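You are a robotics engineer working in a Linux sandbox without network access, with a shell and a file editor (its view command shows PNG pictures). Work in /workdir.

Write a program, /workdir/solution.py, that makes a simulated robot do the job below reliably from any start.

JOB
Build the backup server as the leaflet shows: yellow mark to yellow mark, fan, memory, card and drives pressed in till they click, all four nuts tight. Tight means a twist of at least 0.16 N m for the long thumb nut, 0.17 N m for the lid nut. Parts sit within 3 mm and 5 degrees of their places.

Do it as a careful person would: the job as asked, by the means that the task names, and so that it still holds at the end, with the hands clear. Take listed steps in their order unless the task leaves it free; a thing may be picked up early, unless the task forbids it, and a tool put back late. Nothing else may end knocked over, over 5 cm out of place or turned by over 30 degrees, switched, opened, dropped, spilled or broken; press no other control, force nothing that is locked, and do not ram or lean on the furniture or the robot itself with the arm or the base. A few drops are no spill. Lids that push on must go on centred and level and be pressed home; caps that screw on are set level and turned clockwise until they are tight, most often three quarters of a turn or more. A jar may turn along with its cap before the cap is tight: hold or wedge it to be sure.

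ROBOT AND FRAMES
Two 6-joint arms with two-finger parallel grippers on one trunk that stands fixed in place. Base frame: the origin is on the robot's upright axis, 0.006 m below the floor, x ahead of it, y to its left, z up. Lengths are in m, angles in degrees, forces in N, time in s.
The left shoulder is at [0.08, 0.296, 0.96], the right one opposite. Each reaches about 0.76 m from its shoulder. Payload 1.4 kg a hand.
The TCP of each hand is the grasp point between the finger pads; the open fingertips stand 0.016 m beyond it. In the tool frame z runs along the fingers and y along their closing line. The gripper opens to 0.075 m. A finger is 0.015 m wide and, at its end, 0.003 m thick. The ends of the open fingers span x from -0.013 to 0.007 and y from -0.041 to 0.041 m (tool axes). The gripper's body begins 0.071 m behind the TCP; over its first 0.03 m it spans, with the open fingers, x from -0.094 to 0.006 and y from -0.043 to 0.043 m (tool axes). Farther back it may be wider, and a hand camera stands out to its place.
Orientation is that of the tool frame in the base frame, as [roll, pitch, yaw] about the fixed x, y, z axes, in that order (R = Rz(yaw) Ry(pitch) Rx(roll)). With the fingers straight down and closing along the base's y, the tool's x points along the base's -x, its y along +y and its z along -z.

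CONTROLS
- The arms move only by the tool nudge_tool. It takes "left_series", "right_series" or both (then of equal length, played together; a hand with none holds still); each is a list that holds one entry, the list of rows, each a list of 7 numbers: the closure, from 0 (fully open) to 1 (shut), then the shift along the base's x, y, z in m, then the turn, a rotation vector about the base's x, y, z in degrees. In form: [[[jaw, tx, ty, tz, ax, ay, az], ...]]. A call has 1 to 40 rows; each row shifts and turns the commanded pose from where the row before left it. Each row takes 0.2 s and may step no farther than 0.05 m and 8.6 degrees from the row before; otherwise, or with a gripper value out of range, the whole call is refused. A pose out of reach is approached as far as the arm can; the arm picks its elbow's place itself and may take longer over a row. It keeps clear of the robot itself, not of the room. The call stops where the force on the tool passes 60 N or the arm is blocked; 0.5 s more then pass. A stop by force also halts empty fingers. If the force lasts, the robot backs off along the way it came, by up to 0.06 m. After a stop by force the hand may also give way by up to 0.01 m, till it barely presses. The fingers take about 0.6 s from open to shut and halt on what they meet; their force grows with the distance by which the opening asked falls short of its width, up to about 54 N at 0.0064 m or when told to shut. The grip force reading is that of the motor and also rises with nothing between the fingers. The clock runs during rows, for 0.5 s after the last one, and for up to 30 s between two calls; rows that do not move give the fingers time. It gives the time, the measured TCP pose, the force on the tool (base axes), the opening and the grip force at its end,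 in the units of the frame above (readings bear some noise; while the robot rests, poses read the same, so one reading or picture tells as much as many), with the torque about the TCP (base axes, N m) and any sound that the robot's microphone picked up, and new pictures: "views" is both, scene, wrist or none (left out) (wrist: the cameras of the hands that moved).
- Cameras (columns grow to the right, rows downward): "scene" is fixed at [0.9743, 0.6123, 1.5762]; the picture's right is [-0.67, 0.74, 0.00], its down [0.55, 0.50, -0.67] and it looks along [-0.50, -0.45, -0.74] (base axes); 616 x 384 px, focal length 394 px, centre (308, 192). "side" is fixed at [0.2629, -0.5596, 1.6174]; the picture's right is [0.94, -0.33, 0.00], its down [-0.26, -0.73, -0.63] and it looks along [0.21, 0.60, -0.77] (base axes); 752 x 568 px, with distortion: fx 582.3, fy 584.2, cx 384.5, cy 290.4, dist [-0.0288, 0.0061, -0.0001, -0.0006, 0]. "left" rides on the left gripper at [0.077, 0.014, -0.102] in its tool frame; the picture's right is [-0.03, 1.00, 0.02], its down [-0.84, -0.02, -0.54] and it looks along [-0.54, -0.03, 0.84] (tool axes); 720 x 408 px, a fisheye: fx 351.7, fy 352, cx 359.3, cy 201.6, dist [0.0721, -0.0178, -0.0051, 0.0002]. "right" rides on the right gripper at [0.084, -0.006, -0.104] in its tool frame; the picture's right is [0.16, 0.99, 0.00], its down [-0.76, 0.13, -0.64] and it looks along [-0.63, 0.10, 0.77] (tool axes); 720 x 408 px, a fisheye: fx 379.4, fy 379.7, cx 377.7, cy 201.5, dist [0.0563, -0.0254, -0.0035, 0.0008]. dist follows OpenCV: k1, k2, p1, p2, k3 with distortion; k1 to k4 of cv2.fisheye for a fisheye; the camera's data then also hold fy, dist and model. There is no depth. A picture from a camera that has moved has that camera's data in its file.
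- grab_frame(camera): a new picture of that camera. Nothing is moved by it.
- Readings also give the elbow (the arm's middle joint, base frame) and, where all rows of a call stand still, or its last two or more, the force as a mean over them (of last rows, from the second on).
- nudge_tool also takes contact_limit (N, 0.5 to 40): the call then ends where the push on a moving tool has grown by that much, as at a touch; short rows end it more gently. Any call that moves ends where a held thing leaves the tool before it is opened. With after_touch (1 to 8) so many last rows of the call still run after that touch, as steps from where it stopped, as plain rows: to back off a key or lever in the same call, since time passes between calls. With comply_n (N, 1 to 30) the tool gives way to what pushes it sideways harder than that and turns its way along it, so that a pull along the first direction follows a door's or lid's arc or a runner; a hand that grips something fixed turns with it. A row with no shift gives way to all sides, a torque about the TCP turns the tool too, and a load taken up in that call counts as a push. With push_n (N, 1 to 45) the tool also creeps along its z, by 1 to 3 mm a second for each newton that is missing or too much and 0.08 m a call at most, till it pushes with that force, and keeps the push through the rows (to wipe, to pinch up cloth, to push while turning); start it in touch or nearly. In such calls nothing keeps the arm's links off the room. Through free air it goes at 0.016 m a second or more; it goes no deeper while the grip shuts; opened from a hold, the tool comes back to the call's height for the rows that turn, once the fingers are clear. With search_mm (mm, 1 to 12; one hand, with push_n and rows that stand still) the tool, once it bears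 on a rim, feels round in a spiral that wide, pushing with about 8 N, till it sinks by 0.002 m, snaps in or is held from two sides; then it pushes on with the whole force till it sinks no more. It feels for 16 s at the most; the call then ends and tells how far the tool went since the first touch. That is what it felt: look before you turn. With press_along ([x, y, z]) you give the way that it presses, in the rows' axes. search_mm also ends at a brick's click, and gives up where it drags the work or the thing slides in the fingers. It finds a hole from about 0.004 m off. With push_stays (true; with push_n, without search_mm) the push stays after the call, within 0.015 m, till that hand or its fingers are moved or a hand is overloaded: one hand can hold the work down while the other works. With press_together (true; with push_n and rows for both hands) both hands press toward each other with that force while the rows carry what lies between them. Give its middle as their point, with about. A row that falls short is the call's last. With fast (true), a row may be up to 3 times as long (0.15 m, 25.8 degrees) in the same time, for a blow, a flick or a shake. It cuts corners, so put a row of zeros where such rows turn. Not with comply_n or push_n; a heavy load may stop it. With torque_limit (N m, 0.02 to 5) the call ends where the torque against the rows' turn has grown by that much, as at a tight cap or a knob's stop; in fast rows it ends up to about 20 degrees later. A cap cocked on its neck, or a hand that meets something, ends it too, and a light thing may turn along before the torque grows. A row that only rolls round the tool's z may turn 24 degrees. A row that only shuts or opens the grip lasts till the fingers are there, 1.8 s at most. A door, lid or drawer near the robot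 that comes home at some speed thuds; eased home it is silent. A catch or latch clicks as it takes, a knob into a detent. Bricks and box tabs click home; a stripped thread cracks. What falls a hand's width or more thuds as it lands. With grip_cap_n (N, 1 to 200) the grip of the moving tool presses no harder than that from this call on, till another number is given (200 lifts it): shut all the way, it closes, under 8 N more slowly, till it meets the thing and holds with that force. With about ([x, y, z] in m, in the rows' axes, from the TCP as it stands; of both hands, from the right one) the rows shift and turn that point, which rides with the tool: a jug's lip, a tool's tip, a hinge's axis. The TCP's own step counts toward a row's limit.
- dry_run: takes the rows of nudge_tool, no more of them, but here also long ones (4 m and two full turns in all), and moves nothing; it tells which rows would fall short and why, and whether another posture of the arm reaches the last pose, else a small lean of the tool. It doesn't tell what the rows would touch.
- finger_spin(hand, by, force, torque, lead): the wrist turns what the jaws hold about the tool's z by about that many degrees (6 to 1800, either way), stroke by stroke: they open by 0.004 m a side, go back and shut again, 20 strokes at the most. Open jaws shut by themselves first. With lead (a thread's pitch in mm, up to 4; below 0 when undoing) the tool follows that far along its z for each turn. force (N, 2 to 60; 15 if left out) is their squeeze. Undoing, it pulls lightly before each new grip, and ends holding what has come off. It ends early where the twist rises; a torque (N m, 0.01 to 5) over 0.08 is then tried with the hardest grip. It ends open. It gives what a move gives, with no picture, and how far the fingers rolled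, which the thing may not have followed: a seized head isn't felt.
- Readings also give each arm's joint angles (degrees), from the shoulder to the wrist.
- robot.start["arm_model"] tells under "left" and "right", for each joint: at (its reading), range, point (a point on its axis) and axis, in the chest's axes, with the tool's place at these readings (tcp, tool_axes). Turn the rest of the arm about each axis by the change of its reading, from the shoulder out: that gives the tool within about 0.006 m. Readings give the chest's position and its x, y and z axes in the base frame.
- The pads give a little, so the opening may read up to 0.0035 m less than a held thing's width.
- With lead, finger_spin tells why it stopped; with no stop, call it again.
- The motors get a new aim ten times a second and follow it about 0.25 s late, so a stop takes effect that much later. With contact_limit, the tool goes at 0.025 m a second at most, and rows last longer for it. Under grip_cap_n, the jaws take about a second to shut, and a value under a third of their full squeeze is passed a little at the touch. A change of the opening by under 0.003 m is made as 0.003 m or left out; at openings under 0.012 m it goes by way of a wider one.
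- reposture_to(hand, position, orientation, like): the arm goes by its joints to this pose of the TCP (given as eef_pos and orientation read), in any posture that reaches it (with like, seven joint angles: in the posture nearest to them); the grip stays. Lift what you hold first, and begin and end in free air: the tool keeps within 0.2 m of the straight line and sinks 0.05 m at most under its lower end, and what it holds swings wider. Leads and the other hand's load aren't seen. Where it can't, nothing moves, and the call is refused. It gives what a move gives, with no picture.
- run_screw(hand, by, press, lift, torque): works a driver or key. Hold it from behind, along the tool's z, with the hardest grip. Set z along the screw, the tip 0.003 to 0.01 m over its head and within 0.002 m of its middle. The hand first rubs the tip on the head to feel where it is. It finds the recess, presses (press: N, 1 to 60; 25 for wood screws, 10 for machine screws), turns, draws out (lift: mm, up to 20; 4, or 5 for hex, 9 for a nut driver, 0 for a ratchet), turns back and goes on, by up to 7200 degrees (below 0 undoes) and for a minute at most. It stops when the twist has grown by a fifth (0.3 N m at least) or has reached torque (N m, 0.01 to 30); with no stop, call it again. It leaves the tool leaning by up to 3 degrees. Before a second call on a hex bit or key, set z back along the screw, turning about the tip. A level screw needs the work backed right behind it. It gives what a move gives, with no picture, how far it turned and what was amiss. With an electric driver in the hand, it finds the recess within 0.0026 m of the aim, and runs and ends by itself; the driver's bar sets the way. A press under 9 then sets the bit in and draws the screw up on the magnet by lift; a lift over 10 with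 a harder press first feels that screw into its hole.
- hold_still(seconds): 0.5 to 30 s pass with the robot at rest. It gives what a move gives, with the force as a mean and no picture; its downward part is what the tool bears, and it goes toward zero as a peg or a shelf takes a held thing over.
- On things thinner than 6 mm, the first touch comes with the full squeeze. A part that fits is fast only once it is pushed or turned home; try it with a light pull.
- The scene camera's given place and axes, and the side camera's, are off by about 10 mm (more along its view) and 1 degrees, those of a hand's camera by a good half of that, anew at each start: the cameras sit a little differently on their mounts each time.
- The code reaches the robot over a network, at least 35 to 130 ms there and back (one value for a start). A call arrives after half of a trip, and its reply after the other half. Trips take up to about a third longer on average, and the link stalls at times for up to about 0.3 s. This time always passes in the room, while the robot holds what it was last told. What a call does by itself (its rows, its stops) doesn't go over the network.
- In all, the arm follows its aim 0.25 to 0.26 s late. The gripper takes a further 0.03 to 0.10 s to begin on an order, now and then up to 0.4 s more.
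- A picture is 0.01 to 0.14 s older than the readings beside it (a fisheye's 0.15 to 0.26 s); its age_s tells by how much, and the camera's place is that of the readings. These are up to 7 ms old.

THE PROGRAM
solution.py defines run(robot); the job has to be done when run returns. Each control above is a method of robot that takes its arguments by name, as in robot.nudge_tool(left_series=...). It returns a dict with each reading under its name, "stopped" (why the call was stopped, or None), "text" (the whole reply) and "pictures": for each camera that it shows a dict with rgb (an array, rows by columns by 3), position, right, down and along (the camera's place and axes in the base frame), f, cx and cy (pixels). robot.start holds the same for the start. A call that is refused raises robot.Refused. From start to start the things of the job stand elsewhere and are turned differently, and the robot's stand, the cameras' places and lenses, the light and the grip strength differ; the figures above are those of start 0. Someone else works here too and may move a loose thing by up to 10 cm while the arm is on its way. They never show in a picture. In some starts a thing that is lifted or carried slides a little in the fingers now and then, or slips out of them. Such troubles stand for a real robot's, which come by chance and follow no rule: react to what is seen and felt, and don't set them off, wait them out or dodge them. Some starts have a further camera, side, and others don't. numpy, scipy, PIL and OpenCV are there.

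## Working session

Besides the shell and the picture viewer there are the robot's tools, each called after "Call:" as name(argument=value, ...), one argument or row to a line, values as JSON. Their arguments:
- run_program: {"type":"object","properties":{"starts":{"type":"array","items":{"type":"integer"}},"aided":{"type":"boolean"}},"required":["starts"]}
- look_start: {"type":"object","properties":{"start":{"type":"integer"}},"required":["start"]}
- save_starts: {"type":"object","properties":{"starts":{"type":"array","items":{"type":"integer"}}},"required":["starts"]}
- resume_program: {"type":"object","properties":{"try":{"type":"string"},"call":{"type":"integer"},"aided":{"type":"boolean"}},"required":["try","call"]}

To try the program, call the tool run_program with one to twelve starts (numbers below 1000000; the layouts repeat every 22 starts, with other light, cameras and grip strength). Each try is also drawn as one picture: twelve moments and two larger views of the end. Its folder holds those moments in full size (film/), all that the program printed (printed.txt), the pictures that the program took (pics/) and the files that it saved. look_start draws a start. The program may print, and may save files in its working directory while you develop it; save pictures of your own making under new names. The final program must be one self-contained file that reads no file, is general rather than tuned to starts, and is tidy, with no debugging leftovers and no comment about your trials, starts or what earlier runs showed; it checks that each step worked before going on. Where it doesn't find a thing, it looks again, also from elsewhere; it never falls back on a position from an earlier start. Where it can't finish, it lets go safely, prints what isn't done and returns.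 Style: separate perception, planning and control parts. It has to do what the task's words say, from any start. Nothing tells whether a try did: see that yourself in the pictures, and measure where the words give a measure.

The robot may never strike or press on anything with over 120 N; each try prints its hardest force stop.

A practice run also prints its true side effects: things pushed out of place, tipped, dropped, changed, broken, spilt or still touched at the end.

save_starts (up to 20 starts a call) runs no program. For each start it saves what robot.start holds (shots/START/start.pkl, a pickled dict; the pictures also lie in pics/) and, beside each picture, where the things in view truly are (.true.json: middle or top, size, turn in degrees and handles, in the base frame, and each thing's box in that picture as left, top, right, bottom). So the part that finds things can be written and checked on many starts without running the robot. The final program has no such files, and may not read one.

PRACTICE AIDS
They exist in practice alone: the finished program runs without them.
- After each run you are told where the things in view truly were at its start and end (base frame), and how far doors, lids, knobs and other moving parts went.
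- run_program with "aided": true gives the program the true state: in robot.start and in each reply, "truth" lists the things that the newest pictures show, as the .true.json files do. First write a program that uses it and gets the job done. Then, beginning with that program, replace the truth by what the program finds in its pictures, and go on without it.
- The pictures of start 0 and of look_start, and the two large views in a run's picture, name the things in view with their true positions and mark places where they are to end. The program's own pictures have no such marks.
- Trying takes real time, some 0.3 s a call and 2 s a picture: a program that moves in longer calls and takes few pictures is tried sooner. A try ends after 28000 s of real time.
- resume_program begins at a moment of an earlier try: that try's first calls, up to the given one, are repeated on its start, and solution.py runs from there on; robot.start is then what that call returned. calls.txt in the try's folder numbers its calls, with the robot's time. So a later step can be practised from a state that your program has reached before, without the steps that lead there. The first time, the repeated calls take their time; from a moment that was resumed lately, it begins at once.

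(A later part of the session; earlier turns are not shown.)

View /workdir/v/a.png

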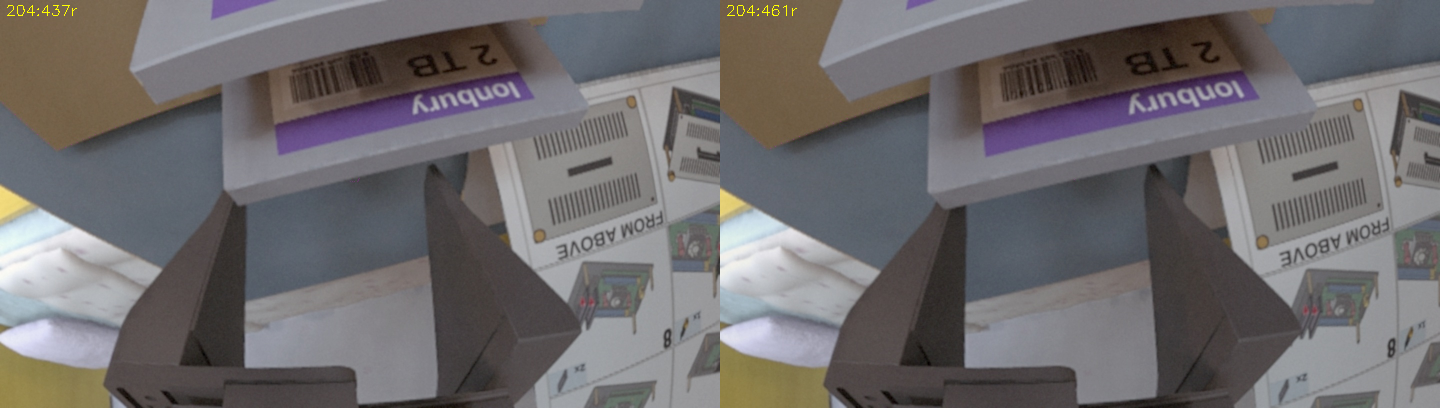

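```bash
cd /workdir; cat src/l_rig.py; sed -n '/^def vantages/,/^def [a-z_]*(/p' src/h_paths.py; grep -n "^def \|^class " src/h_paths.py src/i_grasps.py src/c_view.py
```

```text
# =============================================================================
# Control: moving the arms and the fingers
# =============================================================================

MOST_ROWS = 40
JOINT_STIFFNESS = np.array([1.4, 1.3, 1.5, 0.19, 0.19, 0.19])  # N m for a degree
MOST_SAG = np.array([1.3, 1.8, 2.8, 1.8, 1.5, 1.5])
TO_ROW = np.repeat([1, 180 / np.pi], 3)
FULL_GRIP, HARD_SQUEEZE = 200, 42


class Rig:
    """The robot's controls. Poses given to it are true ones; it allows for sag and for the readings' errors."""

    def __init__(self, robot, scene):
        self.robot, self.scene = robot, scene
        self.closure = {arm: 0.0 for arm in scene.arms}
        self.command = {arm: arm.reading for arm in scene.arms}
        self.sag = {arm: np.zeros(6) for arm in scene.arms}
        self.clicked = self.fell_short = False

    def nudge(self, steps, **options):
        """One call with each arm's steps. The robot leaves out what follows a row that it cannot finish.

        A stop leaves the command at the farthest pose reached, from which the arm may then spring back."""
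        series = {arm.name + '_series': [np.insert(own * TO_ROW, 0, self.closure[arm], axis=1).tolist()]
                  for arm, own in steps.items()}
        before = {arm: arm.reading for arm in steps}
        try:
            reply = self.robot.nudge_tool(**series, **options)
        except self.robot.Refused as refusal:
            raise Setback(f'the robot refuses a move ({refusal})') from refusal
        self.scene.read(reply)
        for sound in re.findall('snap|click|pop', ' '.join(re.findall('heard.*', reply['text']))):
            self.clicked = sound != 'pop'
        shortfall = re.search(r'(\w+) hand out of reach.*?row (\d+).*?short by ([\d.]+) m', reply['text'])
        self.fell_short = bool(shortfall)
        for arm, own in steps.items():
            if shortfall:
                own = own[:int(shortfall[2])].copy()
                own[-1] *= 1 - (shortfall[1] == arm.name) * min(1, float(shortfall[3]) / (norm(own[-1, :3]) + 1e-6))
            self.command[arm] = reduce(stepped, own, self.command[arm])
            if reply['stopped']:
                self.command[arm] = max(arm.reading, before[arm], key=lambda pose: pose[:3, 3] @ own[:, :3].sum(0))
                self.sag[arm] = np.zeros(6)
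        if reply['stopped']:
            raise Setback(reply['stopped'].split(';')[0])
        return reply

    def play(self, commands, stride=0.04, **options):
        """Takes the commands of one arm or both through poses, in rows no longer than the stride."""
        steps = np.zeros((len(commands), max(len(poses) for poses in commands.values()), 6))
        for own, (arm, poses) in zip(steps, commands.items()):
            own[:len(poses)] = steps_through([self.command[arm], *poses])
        widest = np.radians(16 if options.get('fast') else min(8.2, 1000 * stride))
        shares = np.maximum(norm(steps[..., :3]) / stride, norm(steps[..., 3:]) / widest).max(0).astype(int) + 1
        steps = np.repeat(steps / shares[:, None], shares, axis=1)
        for batch in np.array_split(steps, 1 + (shares.sum() - 1) // MOST_ROWS, axis=1):
            reply = self.nudge(dict(zip(commands, batch)), **options)
            if self.fell_short:
                break
        return reply

    def wait(self, arms, rows=1, **options):
        return self.play({arm: [self.command[arm]] * rows for arm in arms}, **options)

    def sweep(self, arms, stations):
        """Takes cameras through stations high over the table, and gives the replies with their pictures."""
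        replies = []
        for pair in stations:
            goals = {arm: polar_pose(arm, *station) for arm, station in zip(self.scene.arms, pair) if arm in arms}
            self.swing({arm: [arm.linkage.angles, arm.linkage.backward(goal)] for arm, goal in goals.items()})
            replies.append(self.wait(arms, views='wrist'))
        return replies

    def sights(self, arms):
        pictures = self.wait(arms, views='wrist')['pictures']
        return [Sight(self.scene, arm, pictures[arm.name]) for arm in arms]

    def look(self, arms, things, unsteady=()):
        """Brings things up to date from new pictures, and gives those that were seen. The unsteady ones may have toppled."""
        sights = self.sights(arms)
        return [thing for thing in things if track(sights, thing, thing in unsteady)]

    def open(self, arm, width=FULL_OPENING, tolerance=MM):
        self.closure[arm] = max(0.0, 1 - width / FULL_OPENING)
        if abs(arm.opening - min(width, FULL_OPENING)) > tolerance:
            self.wait([arm], 2)

    def shut(self, arm, force):
        """Shuts the fingers with a force. A light grip on something thin may not grow hard unless it is first opened a little."""
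        was_shut, self.closure[arm] = self.closure[arm] == 1, 1.0
        self.wait([arm], 3, grip_cap_n=force)
        if was_shut and force == FULL_GRIP and arm.squeeze < HARD_SQUEEZE:
            self.open(arm, arm.opening + 3.2 * MM)
            self.shut(arm, force)

    def learn_sag(self, arm):
        """Takes the gap between command and reading, if sag can explain it, as the one at which the tool presses on nothing."""
        gap = arm.linkage.backward(self.command[arm]) - arm.linkage.angles
        self.sag[arm] = gap / max(1, *abs(gap) / MOST_SAG)

    def commands_for(self, arm, angles):
        """The commands for these angles. An elbow that would be too straight is bent so that the hand stays on its line."""
        angles = angles + self.sag[arm]
        angles = angles + np.maximum(JOINT_LOW[2] - angles[..., 2:3], 0) * (0, -0.49, 1, -0.51, 0, 0)
        return arm.linkage.forward(np.clip(angles, JOINT_LOW, JOINT_HIGH))[0]

    def swing(self, ways):
        """Takes one arm or both through joint angles in free air, gently at both ends."""
        commands = {}
        for arm, stops in ways.items():
            angles = np.vstack([stops[0]] + [joint_line(arm, a, b, 0.028) for a, b in zip(stops, stops[1:])])
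            eased = [angles[:2].mean(0), *angles[1:-1], angles[-2:].mean(0), angles[-1]]
            commands[arm] = self.commands_for(arm, np.array(eased))
        self.play(commands)
        for arm in ways:
            self.float(arm)

    def float(self, arm):
        """Learns from an arm that touches nothing where its command truly is."""
        self.learn_sag(arm)
        self.command[arm] = arm.linkage.forward(arm.linkage.angles + self.sag[arm])[0]

    def travel(self, arm, goal, opening=None):
        """Goes to a pose by a free way, and back again if the robot itself is in the way.

        An empty hand can take a new opening: as it goes, if it starts in the open."""
        stops = route(self.scene, arm, goal, opening or 0.0)
        if opening and hand_gaps(arm, np.array([arm.tool.pose] * 3), np.linspace(arm.opening, opening, 3), self.scene.bodies()).min() > 5 * MM:
            self.closure[arm] = max(0.0, 1 - opening / FULL_OPENING)
        self.swing({arm: stops})
        if self.fell_short and separation(arm.tool.pose, goal) > 0.02:
            apart = norm(stops - arm.linkage.angles)
            passed = np.argmin(apart[:-1] + apart[1:] - norm(np.diff(stops, axis=0)))
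            self.swing({arm: [arm.linkage.angles, *stops[passed::-1]]})
            raise Setback(f'the {arm.name} arm is hindered by the robot itself')
        if opening:
            self.open(arm, opening, 4 * MM)

    def lead(self, paths, stride=0.01, force=np.zeros(3), at=np.zeros(3), **options):
        """Takes one tool or both straight through poses. Held up there, a tool would exert the force at that point."""
        commands = {}
        for arm, poses in paths.items():
            if not np.isfinite(strain(arm, poses[-1], -5)):
                raise Setback(f'the {arm.name} arm cannot reach that far')
            angles = arm.linkage.angles_for(np.array([arm.tool.pose, *poses]) @ inverse(arm.tool.local))
            wound = force @ np.degrees(arm.linkage.twists(at)[:3]) / JOINT_STIFFNESS
            turns = angles[1:] - angles[0]
            idle = (arm.linkage.slack + np.sign(turns) * BACKLASH) * np.minimum(abs(turns) / BACKLASH, 1)
            commands[arm] = self.commands_for(arm, arm.linkage.angles + turns + idle + wound)
        return self.play(commands, stride, **options)

    def haul(self, paths):
        """Leads tools that drag something over the table, and then makes up for how far they trail."""
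        self.lead(paths, 0.006)
        aims = {arm: poses[-1] for arm, poses in paths.items()}
        for _ in range(2):
            aims = {arm: stepped(aims[arm], step_between(arm.tool.pose, poses[-1]) * (0.7, 0.7, 0, 0, 0, 0.7))
                    for arm, poses in paths.items()}
            self.lead({arm: [aim] for arm, aim in aims.items()}, 0.006)

    def settle(self, arm, goal, tolerance=0.5 * MM, tries=6):
        """Goes straight to a pose in free air, and makes up for sag and friction till the readings agree."""
        for _ in range(tries):
            if norm(step_between(arm.tool.pose, goal) * (1, 1, 0.5, 0.06, 0.06, 0.06)) > tolerance:
                self.lead({arm: [goal]})
                self.learn_sag(arm)

    def nestle(self, arm, goal, tolerance, tries):
        """Settles at a pose where the fingertips may come to bear on something, without mistaking that for sag."""
        sag = self.sag[arm]
        self.settle(arm, goal, tolerance, tries)
        if arm.tool.pose[2, 3] > goal[2, 3] and arm.force[2] > 3:
            self.sag[arm] = sag
def vantages(scene, arm, points, facing):
    """Tool poses, best first, from which the arm's camera sees the points and the server.

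    It had best look along the facing line, if there is one, and from another side than the other camera."""
    other, middle = scene.other(arm), points.mean(0)
    bearings = turn(Z, range(0, 360, 20))[:, None] @ turn(Y, (112, 125, 140, 155)) @ turn(Z, -90)
    eyes = (shift(*middle) @ bearings.reshape(-1, 1, 4, 4) @ [shift(z=-d) for d in (0.2, 0.245, 0.285, 0.33, 0.4, 0.48)]).reshape(-1, 4, 4)
    cameras = eyes[:, None] @ (turn(Z, range(0, 360, 30))[:, None] @ turn(X, (-20, -11, -2))).reshape(-1, 4, 4)
    bodies, to_cameras = scene.bodies(without=[arm.load]), inverse(cameras)

    def seen(point):
        blockers = [body._replace(pose=shift(*-point) @ body.pose) for body in bodies + [other.body()]]
        right, down, _ = np.moveaxis(unit(carry(to_cameras, [point])[..., 0, :]), -1, 0)
        above_fingers = (down > -0.48) & (down < 0.05) & (abs(right) < 0.72)
        return above_fingers & np.isinf(cast(blockers, unit(eyes[:, :3, 3] - point))[0])[:, None]

    shares = [np.mean([seen(point) for point in group], 0) for group in (points, np.vstack(list(map(outposts, scene.landmarks()))))]
    alike = eyes[:, :3, 2] @ unit(middle - other.camera.pose[:3, 3])
    costs = 2 * np.square(alike) - 4 * abs(eyes[:, :3, 2] @ facing) + 1.5 * (eyes[:, 2, 2] < -0.8)
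    costs = scene.varied(costs + 15 * norm(eyes[:, :3, 3] - middle))[:, None]
    tools = cameras.reshape(-1, 4, 4) @ inverse(arm.camera.local)
    costs = (costs - 2 * np.log(shares[0] + 0.05) - 1.5 * np.log(shares[1] + 0.05)).ravel() + 0.3 * strain(arm, tools, 1)
    neighbour = taken_by(other) + (0, 0, -0.02, 0.02)
    order = np.argsort(costs)[:np.isfinite(costs).sum()]
    for batch in np.array_split(order, 1 + len(order) // 40):
        spheres = arm_spheres(arm, arm.linkage.angles_for(tools[batch]), FULL_OPENING)
        for index in np.flatnonzero(gaps(spheres, bodies + [OFF_LIMITS]) > 0.02):
            if sphere_gaps(spheres[index][None], neighbour)[0] > 0.02:
                yield tools[batch[index]]
src/h_paths.py:7:class Setback(Exception):
src/h_paths.py:11:class Lost(Setback):
src/h_paths.py:26:def hand_spheres(arm, opening, swelling=0.04):
src/h_paths.py:44:def placed(spheres, poses):
src/h_paths.py:51:def skin_spheres(thing, pose=np.eye(4)):
src/h_paths.py:55:def arm_spheres(arm, angles, opening, loaded=True):
src/h_paths.py:64:def taken_by(arm):
src/h_paths.py:68:def gaps(spheres, bodies):
src/h_paths.py:86:def sphere_gaps(rows, others):
src/h_paths.py:99:def hand_gaps(arm, poses, openings, bodies, swelling=0.04):
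src/h_paths.py:110:def trunk_gap(arm, angles):
src/h_paths.py:120:def strain(arm, poses, reserve=0.5):
src/h_paths.py:130:def outward(arm, point):
src/h_paths.py:135:def polar_pose(arm, inward, radius, height, tilt=0, lean=0, roll=0):
src/h_paths.py:142:def raised(arm, pose, height, reserve=1.0):
src/h_paths.py:153:def joint_line(arm, start, end, stride):
src/h_paths.py:160:def route(scene, arm, goal, opening):
src/h_paths.py:199:def outposts(thing):
src/h_paths.py:206:def vantages(scene, arm, points, facing):
src/i_grasps.py:15:def grasps_of(arm, kind, scale):
src/i_grasps.py:33:def crowding_costs(arm, poses, costs, openings, bodies, squeeze=0.0):
src/i_grasps.py:44:def holding_costs(arm, poses, openings, bodies, rise, squeeze=0.0):
src/i_grasps.py:50:def slant(poses):
src/i_grasps.py:55:def grasps_for(arm, thing):
src/i_grasps.py:59:def present_hold(arm):
src/i_grasps.py:63:def twins_of(thing):
src/i_grasps.py:69:def squared(kind, local):
src/i_grasps.py:77:def opening_for(width):
src/i_grasps.py:81:def pick_costs(scene, arm, part, without=()):
src/i_grasps.py:101:def leverage_costs(seat, poses):
src/i_grasps.py:109:def seat_costs(scene, arm, part, seat, poses, widths):
src/i_grasps.py:116:def widest_stroke(scene, nut, seat):
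src/i_grasps.py:134:def touch_on(scene, part, seat, aside=np.zeros(3)):
src/i_grasps.py:147:def rake_costs(scene, arm, part, without=()):
src/i_grasps.py:157:def rake_way(scene, part):
src/c_view.py:16:class View:
src/c_view.py:67:def sample(image, pixels, outside=None):
src/c_view.py:73:def cast(bodies, rays):
src/c_view.py:88:def ground(bodies, points):
src/c_view.py:96:def outline(view, body, others, most, offsets, margin=4, creases=False):
src/c_view.py:122:def expected_change(colours):
src/c_view.py:128:def likeness(image, pixels, reach, colours):
src/c_view.py:138:def balance(colours):
src/c_view.py:145:def rough_fit(view, body, others, hand, covariance):
src/c_view.py:171:def nearest_edges(view, edges, reach):
src/c_view.py:189:def fine_fit(view, body, others, expected, covariance):
```

```bash
cd /workdir; cat src/i_grasps.py; cat src/g_survey.py
```

```text
# =============================================================================
# Planning: grasps
# =============================================================================

# Tool poses in a thing's axes, the widths between the fingers, and how much worse than the best each is.
Grasps = namedtuple('Grasps', 'poses widths costs')
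Hold = namedtuple('Hold', 'arm pose width')
APPROACH = 0.035
PICK_SPREAD, RELEASE_SPREAD = 0.016, 0.007


@lru_cache(maxsize=None)
def grasps_of(arm, kind, scale):
    """All the ways in which the hand can close on a kind of thing."""
    rows = []
    for (middle, width, line, bites, cost), sign, lean in pairs(kind.pinches, SIDES, (*range(-180, 180, 10), -45, 45)):
        along = turn(line, lean)[:3, :3] @ (-X if line is Z else -Z)
        for rank, bite in enumerate(bites):
            pose = shift(*np.array(middle) * scale * MM + along * (bite * MM - FINGER_REACH))
            pose[:3, :3] = np.array([np.cross(sign * line, along), sign * line, along]).T
            if sign > 0 or not kind.round:
                rows.append((pose, width * scale * MM, cost + 0.5 * rank))
    poses, widths, costs = map(np.array, zip(*rows))
    body = [Body(kind.model, np.eye(4), scale)]
    free = hand_gaps(arm, poses, widths + 3 * MM, body) > -0.5 * MM
    for back in 0.5 * APPROACH, APPROACH:
        free &= hand_gaps(arm, poses @ shift(z=-back), widths + PICK_SPREAD, body) > 0
    return Grasps(poses[free], widths[free], costs[free])


def crowding_costs(arm, poses, costs, openings, bodies, squeeze=0.0):
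    """The costs of tool poses (any array of them), raised by how little room there is to come to them."""
    openings, costs = np.broadcast_to(openings, poses.shape[:-2]), costs + np.zeros(poses.shape[:-2])
    for back in 0, 0.7 * APPROACH:
        left = np.isfinite(costs)
        costs[left] += np.where(hand_gaps(arm, poses[left] @ shift(z=-back), openings[left], bodies) > -squeeze, 0, np.inf)
    left = np.isfinite(costs)
    costs[left] += np.logaddexp(0, -hand_gaps(arm, poses[left], openings[left], bodies, 0.16) / (2.5 * MM))
    return costs


def holding_costs(arm, poses, openings, bodies, rise, squeeze=0.0):
    """How awkward tool poses are to come to, to close or open at, and to rise from."""
    costs = strain(arm, poses) + 0.3 * (strain(arm, poses @ shift(z=-APPROACH), 0.2) + strain(arm, shift(z=rise) @ poses, 0.2))
    return crowding_costs(arm, poses, costs, openings, bodies + [OFF_LIMITS], squeeze)


def slant(poses):
    """How far the fingers are from pointing straight down, in degrees."""
    return np.degrees(np.arccos(np.clip(-poses[..., 2, 2], -1, 1)))


def grasps_for(arm, thing):
    return grasps_of(arm, thing.kind, round(thing.scale * 50) / 50)


def present_hold(arm):
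    return Hold(arm, inverse(arm.load.local), arm.opening + 2 * MM)


def twins_of(thing):
    """The turns that leave a thing as it is; a round one's begin where its y is level."""
    up = thing.pose[2, :3]
    return thing.kind.twins @ turn(Z, heading(up) if thing.kind.round else 0)


def squared(kind, local):
    """The pose, in the tool's axes, that a part takes when the pads close on it at a slant."""
    faces = local[:3, :3] * np.sign(local[1, :3])
    face = unit(Y - local[1, 2] * local[:3, 2]) if kind.round else faces[:, faces[1].argmax()]
    pinched = PADS if abs(face @ local[:3, 2]) > 0.7 else PADS - face * ((PADS - local[:3, 3]) @ face)
    return shift(y=-pinched[1]) @ turned_about(local, pinched, unit(np.cross(face, Y)), angle_between(face, Y))


def opening_for(width):
    return np.minimum(1.15 * width + PICK_SPREAD, FULL_OPENING)


def pick_costs(scene, arm, part, without=()):
    """For each grasp the cost of taking the part from where it lies, and the tool's pose in the part's axes.

    Where the arm cannot come square to the part, it may come tipped or turned a little: the part then gives."""
    grasps, bodies = grasps_for(arm, part), scene.bodies(without=[part, *without])
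    costs, poses, rest = np.full(len(grasps.costs), np.inf), grasps.poses.copy(), scene.resting_pose(part)
    pads = rest @ twins_of(part)[:, None] @ grasps.poses @ shift(*PADS)
    stiffness = 4 if part.kind is PROCESSOR else 2.5 if part.kind in ON_EDGE else 0.7
    skews = sorted((stiffness * ((tip / 8) ** 2 + (twist / 9) ** 2), tip, twist) for tip, twist in pairs(range(-24, 25, 8), range(-24, 25, 12)))
    for extra, tip, twist in skews:
        if costs.min() > extra + 2:
            trials = turn(Z, twist) @ pads @ turn(X, tip)
            trials[..., 3] = pads[..., 3]
            trials = trials @ shift(*-PADS)
            found = holding_costs(arm, trials, opening_for(grasps.widths), bodies, 0.035) + np.square(slant(trials) / 60) + extra
            better = found.min(0) < costs
            costs[better], poses[better] = found.min(0)[better], inverse(rest) @ trials[found.argmin(0), range(len(costs))][better]
    return scene.varied(costs + grasps.costs), poses


def leverage_costs(seat, poses):
    """How much worse a part goes into its seat with each grasp than with one straight over its middle."""
    off_centre = norm(carry(poses, [FINGERTIPS])[:, 0, :2])
    below_rim = np.maximum(seat.depth - carry(poses, BLADE_CORNERS)[..., 2].min(1) / MM, 0)
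    pressing = (off_centre / 0.024) ** (4 if seat.kind in THIN else 2) + np.square(below_rim)
    return np.square(slant(poses) / 18) + (seat.kind is FAN) * (slant(poses) / 32) ** 4 + seat.clicks * pressing


def seat_costs(scene, arm, part, seat, poses, widths):
    """For each twin of the part and each grasp the cost of putting the part into the seat."""
    tools = scene.seat_pose(seat) @ part.kind.twins[:, None] @ poses
    costs = holding_costs(arm, tools, widths + RELEASE_SPREAD, scene.bodies(without=[part]), (seat.depth + 15) * MM, 3 * MM)
    return costs + leverage_costs(seat, poses)


def widest_stroke(scene, nut, seat):
    """The hold on a nut, and the falling angles about its stud, with which a hand can turn it farthest at a go."""
    bodies, pinch = scene.bodies(without=[nut]), nut.kind.pinches[0]
    angles, options = np.arange(720, 0, -15), []
    for arm, lean in pairs(scene.arms, (0, 8, 16, 25, 34, 42)):
        tips = (pinch.middle[2] * scene.scale - pinch.bites[0]) * MM
        hold = Hold(arm, shift(z=tips) @ turn(Y, 180 - lean) @ shift((3.5 - 0.2 * lean) * MM, 0, -FINGER_REACH),
                    pinch.width * scene.scale * MM)
        poses = scene.seat_pose(seat) @ turn(Z, angles) @ hold.pose
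        costs, own = holding_costs(arm, poses, hold.width + PICK_SPREAD, bodies, 0.01), scene.varied(lean / 8)
        for first, last in itertools.combinations(range(len(angles)), 2):
            options.append((own + costs[first:last + 1].sum() / 3 - (last - first), hold, angles[first:last + 1]))
    cost, hold, angles = cheapest(options)
    if not np.isfinite(cost):
        raise Setback(f'no hand can turn the {nut.kind.name}')
    return hold, angles


def touch_on(scene, part, seat, aside=np.zeros(3)):
    """The hold in which shut fingertips stand best on the top of a part, crosswise if it is narrow."""
    top = shift(*aside + part.kind.model.corners[:, 2].max() * scene.scale * Z)
    poses = top @ turn(Z, range(0, 360, 15))[:, None] @ turn(Y, range(150, 211, 10)) @ shift(z=-FINGER_REACH)
    poses, bodies = poses.reshape(-1, 4, 4), scene.bodies(without=[part])
    costs = np.array([holding_costs(arm, part.pose @ poses, 0.0, bodies, 0.02) for arm in scene.arms])
    costs += np.square(slant(poses) / 12) + 2 * np.square(poses[:, :3, 0] @ unit(np.array(seat.slot, float)))
    if not np.isfinite(costs.min()):
        raise Setback(f'no hand gets to the top of the {part.kind.name}')
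    side, index = np.unravel_index(costs.argmin(), costs.shape)
    return Hold(scene.arms[side], poses[index], 0.0)


def rake_costs(scene, arm, part, without=()):
    """The costs of standing the shut fingertips on a loose part in many ways, and the tool's poses in the part's axes."""
    top = part.middle * (1, 1, 0) + ground([part.body()], part.middle + carry(turn(Z, range(0, 360, 45)), [3 * MM * X])).max() * Z
    ways = pairs(range(-30, 31, 15), range(0, 76, 5), (0, -90, 90))
    poses = shift(*top) @ turn(Z, heading(top - arm.linkage.root)) @ [
        turn(Z, bearing) @ turn(Y, 180 - tilt) @ turn(Z, roll) @ shift(z=-FINGER_REACH) for bearing, tilt, roll in ways]
    costs = holding_costs(arm, poses, 0.0, scene.bodies(without=[part, *without]), 0.03) + np.square(slant(poses) / 40)
    return scene.varied(costs), inverse(part.pose) @ poses


def rake_way(scene, part):
    """The hold with which a part that no hand can take is dragged over level ground to where one can, and that move."""
    arm, bodies = min(scene.arms, key=lambda arm: norm(part.middle - arm.linkage.root)), scene.bodies(without=[part])
    costs, holds = rake_costs(scene, arm, part)
    moves = carry(turn(Z, range(0, 360, 15)), np.outer(np.arange(0, 0.21, 0.01), X))
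    foot = thinned(carry(part.pose, part.kind.model.skin * part.scale) * (1, 1, 0), 0.006)
    feet = moves[:, :, None] + foot + np.minimum(0.2 * norm(moves), 0.008)[..., None, None] * unit(foot - foot.mean(0))
    heights = ground(bodies, feet)
    uneven = np.maximum(heights.max(-1) - heights[0, 0].max(), heights[0, 0].min() - heights.min(-1)) > 1.5 * MM
    moves = moves[(np.cumsum(uneven | (scene.overhang(feet).max(-1) > -0.025), axis=1) == 0) & (norm(moves) > 0.035)]
    options = [(np.inf, None, None)]
    for move in sorted(thinned(moves, 0.035), key=lambda move: norm(part.middle + move - arm.linkage.root))[:16]:
        start = shift(*move) @ part.pose
        hauling = costs + holding_costs(arm, start @ holds, 0.0, bodies, 0.03)
        with scene.belief.on_trial():
            part.put(part.parent, start, AT_REST)
            options.append((hauling.min() / 3 + pick_costs(scene, arm, part)[0].min() + 20 * norm(move), holds[hauling.argmin()], move))
    cost, pose, move = cheapest(options)
    if not np.isfinite(cost):
        raise Setback(f'the {part.kind.name} cannot be drawn within reach')
    return Hold(arm, pose, 0.0), move


# =============================================================================
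# Perception: finding the things, first on the charts and then by their edges
# =============================================================================

class Survey:
    """Pictures of the table from many sides; the last reply must be the robot's latest."""

    def __init__(self, scene, replies):
        self.scene = scene
        self.shots = [(reply, arm) for reply, arm in pairs(replies, scene.arms) if arm.name in reply['pictures']]
        greys = {arm: [] for _, arm in self.shots}
        for sight in self.sights():
            fingers = sight.view.covered(sight.as_seen([sight.arm.body()]))[::COARSE, ::COARSE]
            greys[sight.arm].append(tones_of(sight.view)[fingers])
        for arm, tones in greys.items():
            arm.grey = np.median(np.vstack(tones), axis=0)
        self.masks = [(sight.view, inverse(sight.arm.camera.pose), sight.view.covered(sight.hands)) for sight in self.sights()]

    def sights(self, indices=None):
        """Takes the arms back, in thought, to each picture in turn."""
        for index in range(len(self.shots)) if indices is None else indices:
            reply, arm = self.shots[index]
            self.scene.read(reply)
            yield Sight(self.scene, arm, reply['pictures'][arm.name])
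        self.scene.read(self.shots[-1][0])

    def best_views(self, thing):
        """The pictures that show a thing, those first that show it largest and whole."""
        points, merits = carry(thing.pose, thing.kind.model.points[:60] * thing.scale), []
        for view, to_camera, hidden in self.masks:
            pixels = view.project(carry(to_camera, points))
            columns, rows = pixels[view.inside(pixels, 8)].astype(int).T
            share = np.sum(~hidden[rows, columns]) / len(points)
            merits.append((share > 0.35) * share ** 2 / norm(carry(to_camera, thing.middle)))
        return np.argsort(merits)[::-1][:np.count_nonzero(merits)]

    def follow(self, thing, pose, leeway, most):
        """Fits a thing to the pictures, from a guess on and the best fits first, and tells how well that went."""
        thing.put(self.scene.table, pose, leeway)
        scores = dict.fromkeys(self.best_views(thing)[:most], 0.0)
        left, bar = list(scores), 0.78
        while left and bar > 0.49:
            for sight, index in zip(self.sights(tuple(left)), tuple(left)):
                fit = sight.fit(thing)
                scores[index] = fit.score * (fit.count > 15 and fit.share > 0.2)
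                if scores[index] > bar and sight.take(thing, fit):
                    left.remove(index)
            bar = min(bar - 0.09, max(scores.values()) - 0.01)
        return sum(sorted(scores.values())[-3:]) / np.clip(np.count_nonzero(list(scores.values())) + 0.4, 1, 3)

    def open_cells(self, *things):
        """The cells of the chart that lie on the table, within reach, and neither under the leaflet nor near these things."""
        scene = self.scene
        cells = (scene.overhang(CHART) < 0) & (norm((abs(CHART) - scene.arms[0].linkage.root)[..., :2]) < 0.78)
        back, aside, _ = np.moveaxis(carry(inverse(scene.leaflet), CHART), -1, 0)
        cells &= (back < 0) | (abs(aside) > 0.2 + back / 2)
        for thing in things:
            cells &= (norm((CHART - thing.middle)[..., :2]) > 0.2) | (not thing.found)
        return cells

    def find_flat(self, top, thing, allowed, leeway, least):
        """Tries a large flat thing where the top view suggests it, and keeps the best if it is good enough."""
        colours, best, where = seen_from_above(thing.kind, thing.scale), least, None
        yaws = range(0, 180, 4) if thing.kind is LID else heading(self.scene.edge[:, 1]) + np.arange(-40, 41, 4)
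        for pose in itertools.islice(top.matches(colours, yaws, allowed), 4):
            pose = self.scene.table.pose @ pose @ shift(z=0.006 * (thing.kind is LID))
            if best < least + 0.25:
                with self.scene.belief.on_trial():
                    score = self.follow(thing, pose, leeway, 5)
                best, where = (score + 0.03, pose) if score > best else (best, where)
        if where is not None:
            self.follow(thing, where, leeway, None)
            top.explain(thing)

    def find_frame(self):
        """Finds the frame in single pictures, as they don't agree before it has shown how the arms truly stand."""
        scene, leeway, greens, trials = self.scene, doubt((12, 12, 0), (0, 0, 3)), [], [(0.55, None)]
        for sight in self.sights():
            sight.fit_fingers()
            greens.append(np.sum((tones_of(sight.view) - sight.arm.grey) @ (0, 1, -0.5) < -0.45))
        if scene.frame.found:
            with scene.belief.on_trial():
                trials.append((self.follow(scene.frame, scene.frame.pose, leeway, 7) + 0.1, scene.frame.pose))
        for index in np.argsort(greens)[:-7:-1]:
            if trials[-1][0] < 0.72:
                matches = TopView(self, [index]).matches(seen_from_above(FRAME, scene.scale), range(0, 360, 4), self.open_cells())
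                pose = scene.table.pose @ next(matches)
                with scene.belief.on_trial():
                    trials.append((self.follow(scene.frame, pose, leeway, 7), pose))
        pose = max(trials, key=lambda trial: trial[0])[1]
        if pose is not None:
            self.follow(scene.frame, pose, leeway, None)

    def find_workplace(self):
        """Finds the table's edge, the leaflet, the lid and the boards round the frame."""
        scene, frame, top = self.scene, self.scene.frame, TopView(self)
        top.explain(frame)
        nearer = norm(CHART) < norm(frame.pose[:2, 3]) - 0.08
        scene.edge = next(top.matches(np.repeat([[WOOD] * 251, [TABLE] * 251], 6, axis=0), np.arange(-60, 60, 0.7), nearer))
        back, aside, _ = np.moveaxis((CHART - frame.middle) @ scene.edge[:3, :3], -1, 0)
        yaws, behind = heading(scene.edge[:, 0]) + np.arange(-24, 25, 3), (back > 0.1) & (abs(aside) < 0.2)
        scene.leaflet = next(top.matches(np.repeat([[TABLE] * 91, [WHITE] * 91], 8, axis=0), yaws, behind))
        self.find_lid(top)
        for board, other in (scene.board, scene.lid), (scene.lid_board, scene.board):
            self.find_flat(top, board, self.open_cells(frame, other) & (scene.overhang(CHART) < -0.1), ON_TABLE, 0.5)

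    def find_lid(self, top):
        self.find_flat(top, self.scene.lid, self.open_cells(), doubt((8, 8, 3), (1.5, 1.5, 3)), 0.7)

    def find_part(self, chart, part):
        """Tries a part at the chart's guesses, and keeps the best if it is good enough."""
        tilt = 1.5 if part.kind.round else 5
        leeway, best, where = doubt((4, 4, 3), (tilt, tilt, 9)), 0.68, None
        for cells in itertools.islice(chart.likely_cells(part.kind), 4):
            for colour_score, pose in chart.guesses(part, cells, 6) if best < 0.85 else []:
                odds = 0.4 * colour_score + 0.04 * (pose[2, 2] - 1) - 0.25 * (pose[2, 2] < -0.5)
                odds -= 0.15 * any(kind is part.kind and norm(place - pose[:3, 3]) < 0.02 for kind, place in self.scene.false_finds)
                if best < 0.88 + odds and colour_score > 0.08:
                    with self.scene.belief.on_trial():
                        score = self.follow(part, pose, leeway, 3)
                        if score + odds > best and not self.scene.clashes(part, 7 * MM * (score > 0.8)):
                            best, where = score + odds, part.pose
        if where is not None:
            self.follow(part, where, leeway / 4, 6)
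            chart.explain(part)

    def find_parts(self):
        """Looks for all the small parts whose places aren't known."""
        chart = ColourChart(self, self.open_cells())
        for part in sorted(self.scene.parts, key=lambda part: (part.kind in (SINK, FAN), -part.kind.model.radius)):
            if not part.found and part.kind is not LID:
                self.find_part(chart, part)

    def load_board(self):
        """Turns the parts board so that its tall racks are by the drives, and lets the parts on it go with it."""
        scene, board = self.scene, self.scene.board
        parts = [part for part in scene.parts if part.parent is scene.table]
        drives_side = sum(carry(inverse(board.pose), part.middle)[1] for part in parts if part.kind is DRIVE)
        if drives_side < 0 and not scene.riders(board):
            board.local = board.local @ turn(Z, 180)
        for part in parts:
            part.ride_on(scene.bearer(part.middle), doubt(0, 0))

    def find_all(self):
        """Checks that the known things are still there, and looks for the others."""
        scene = self.scene
        self.find_frame()
        if not scene.frame.found or any(arm.load for arm in scene.arms):
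            return
        if scene.board.found:
            self.follow(scene.board, scene.board.pose, ON_TABLE, 6)
        else:
            self.find_workplace()
        for part in scene.loose_parts():
            if self.follow(part, part.pose, AT_REST / 9, 5) < (0.45 if part.kind is FAN else 0.55):
                part.parent = None
        if not scene.lid.found:
            self.find_lid(TopView(self))
        self.find_parts()
        if scene.board.found:
            self.load_board()
```

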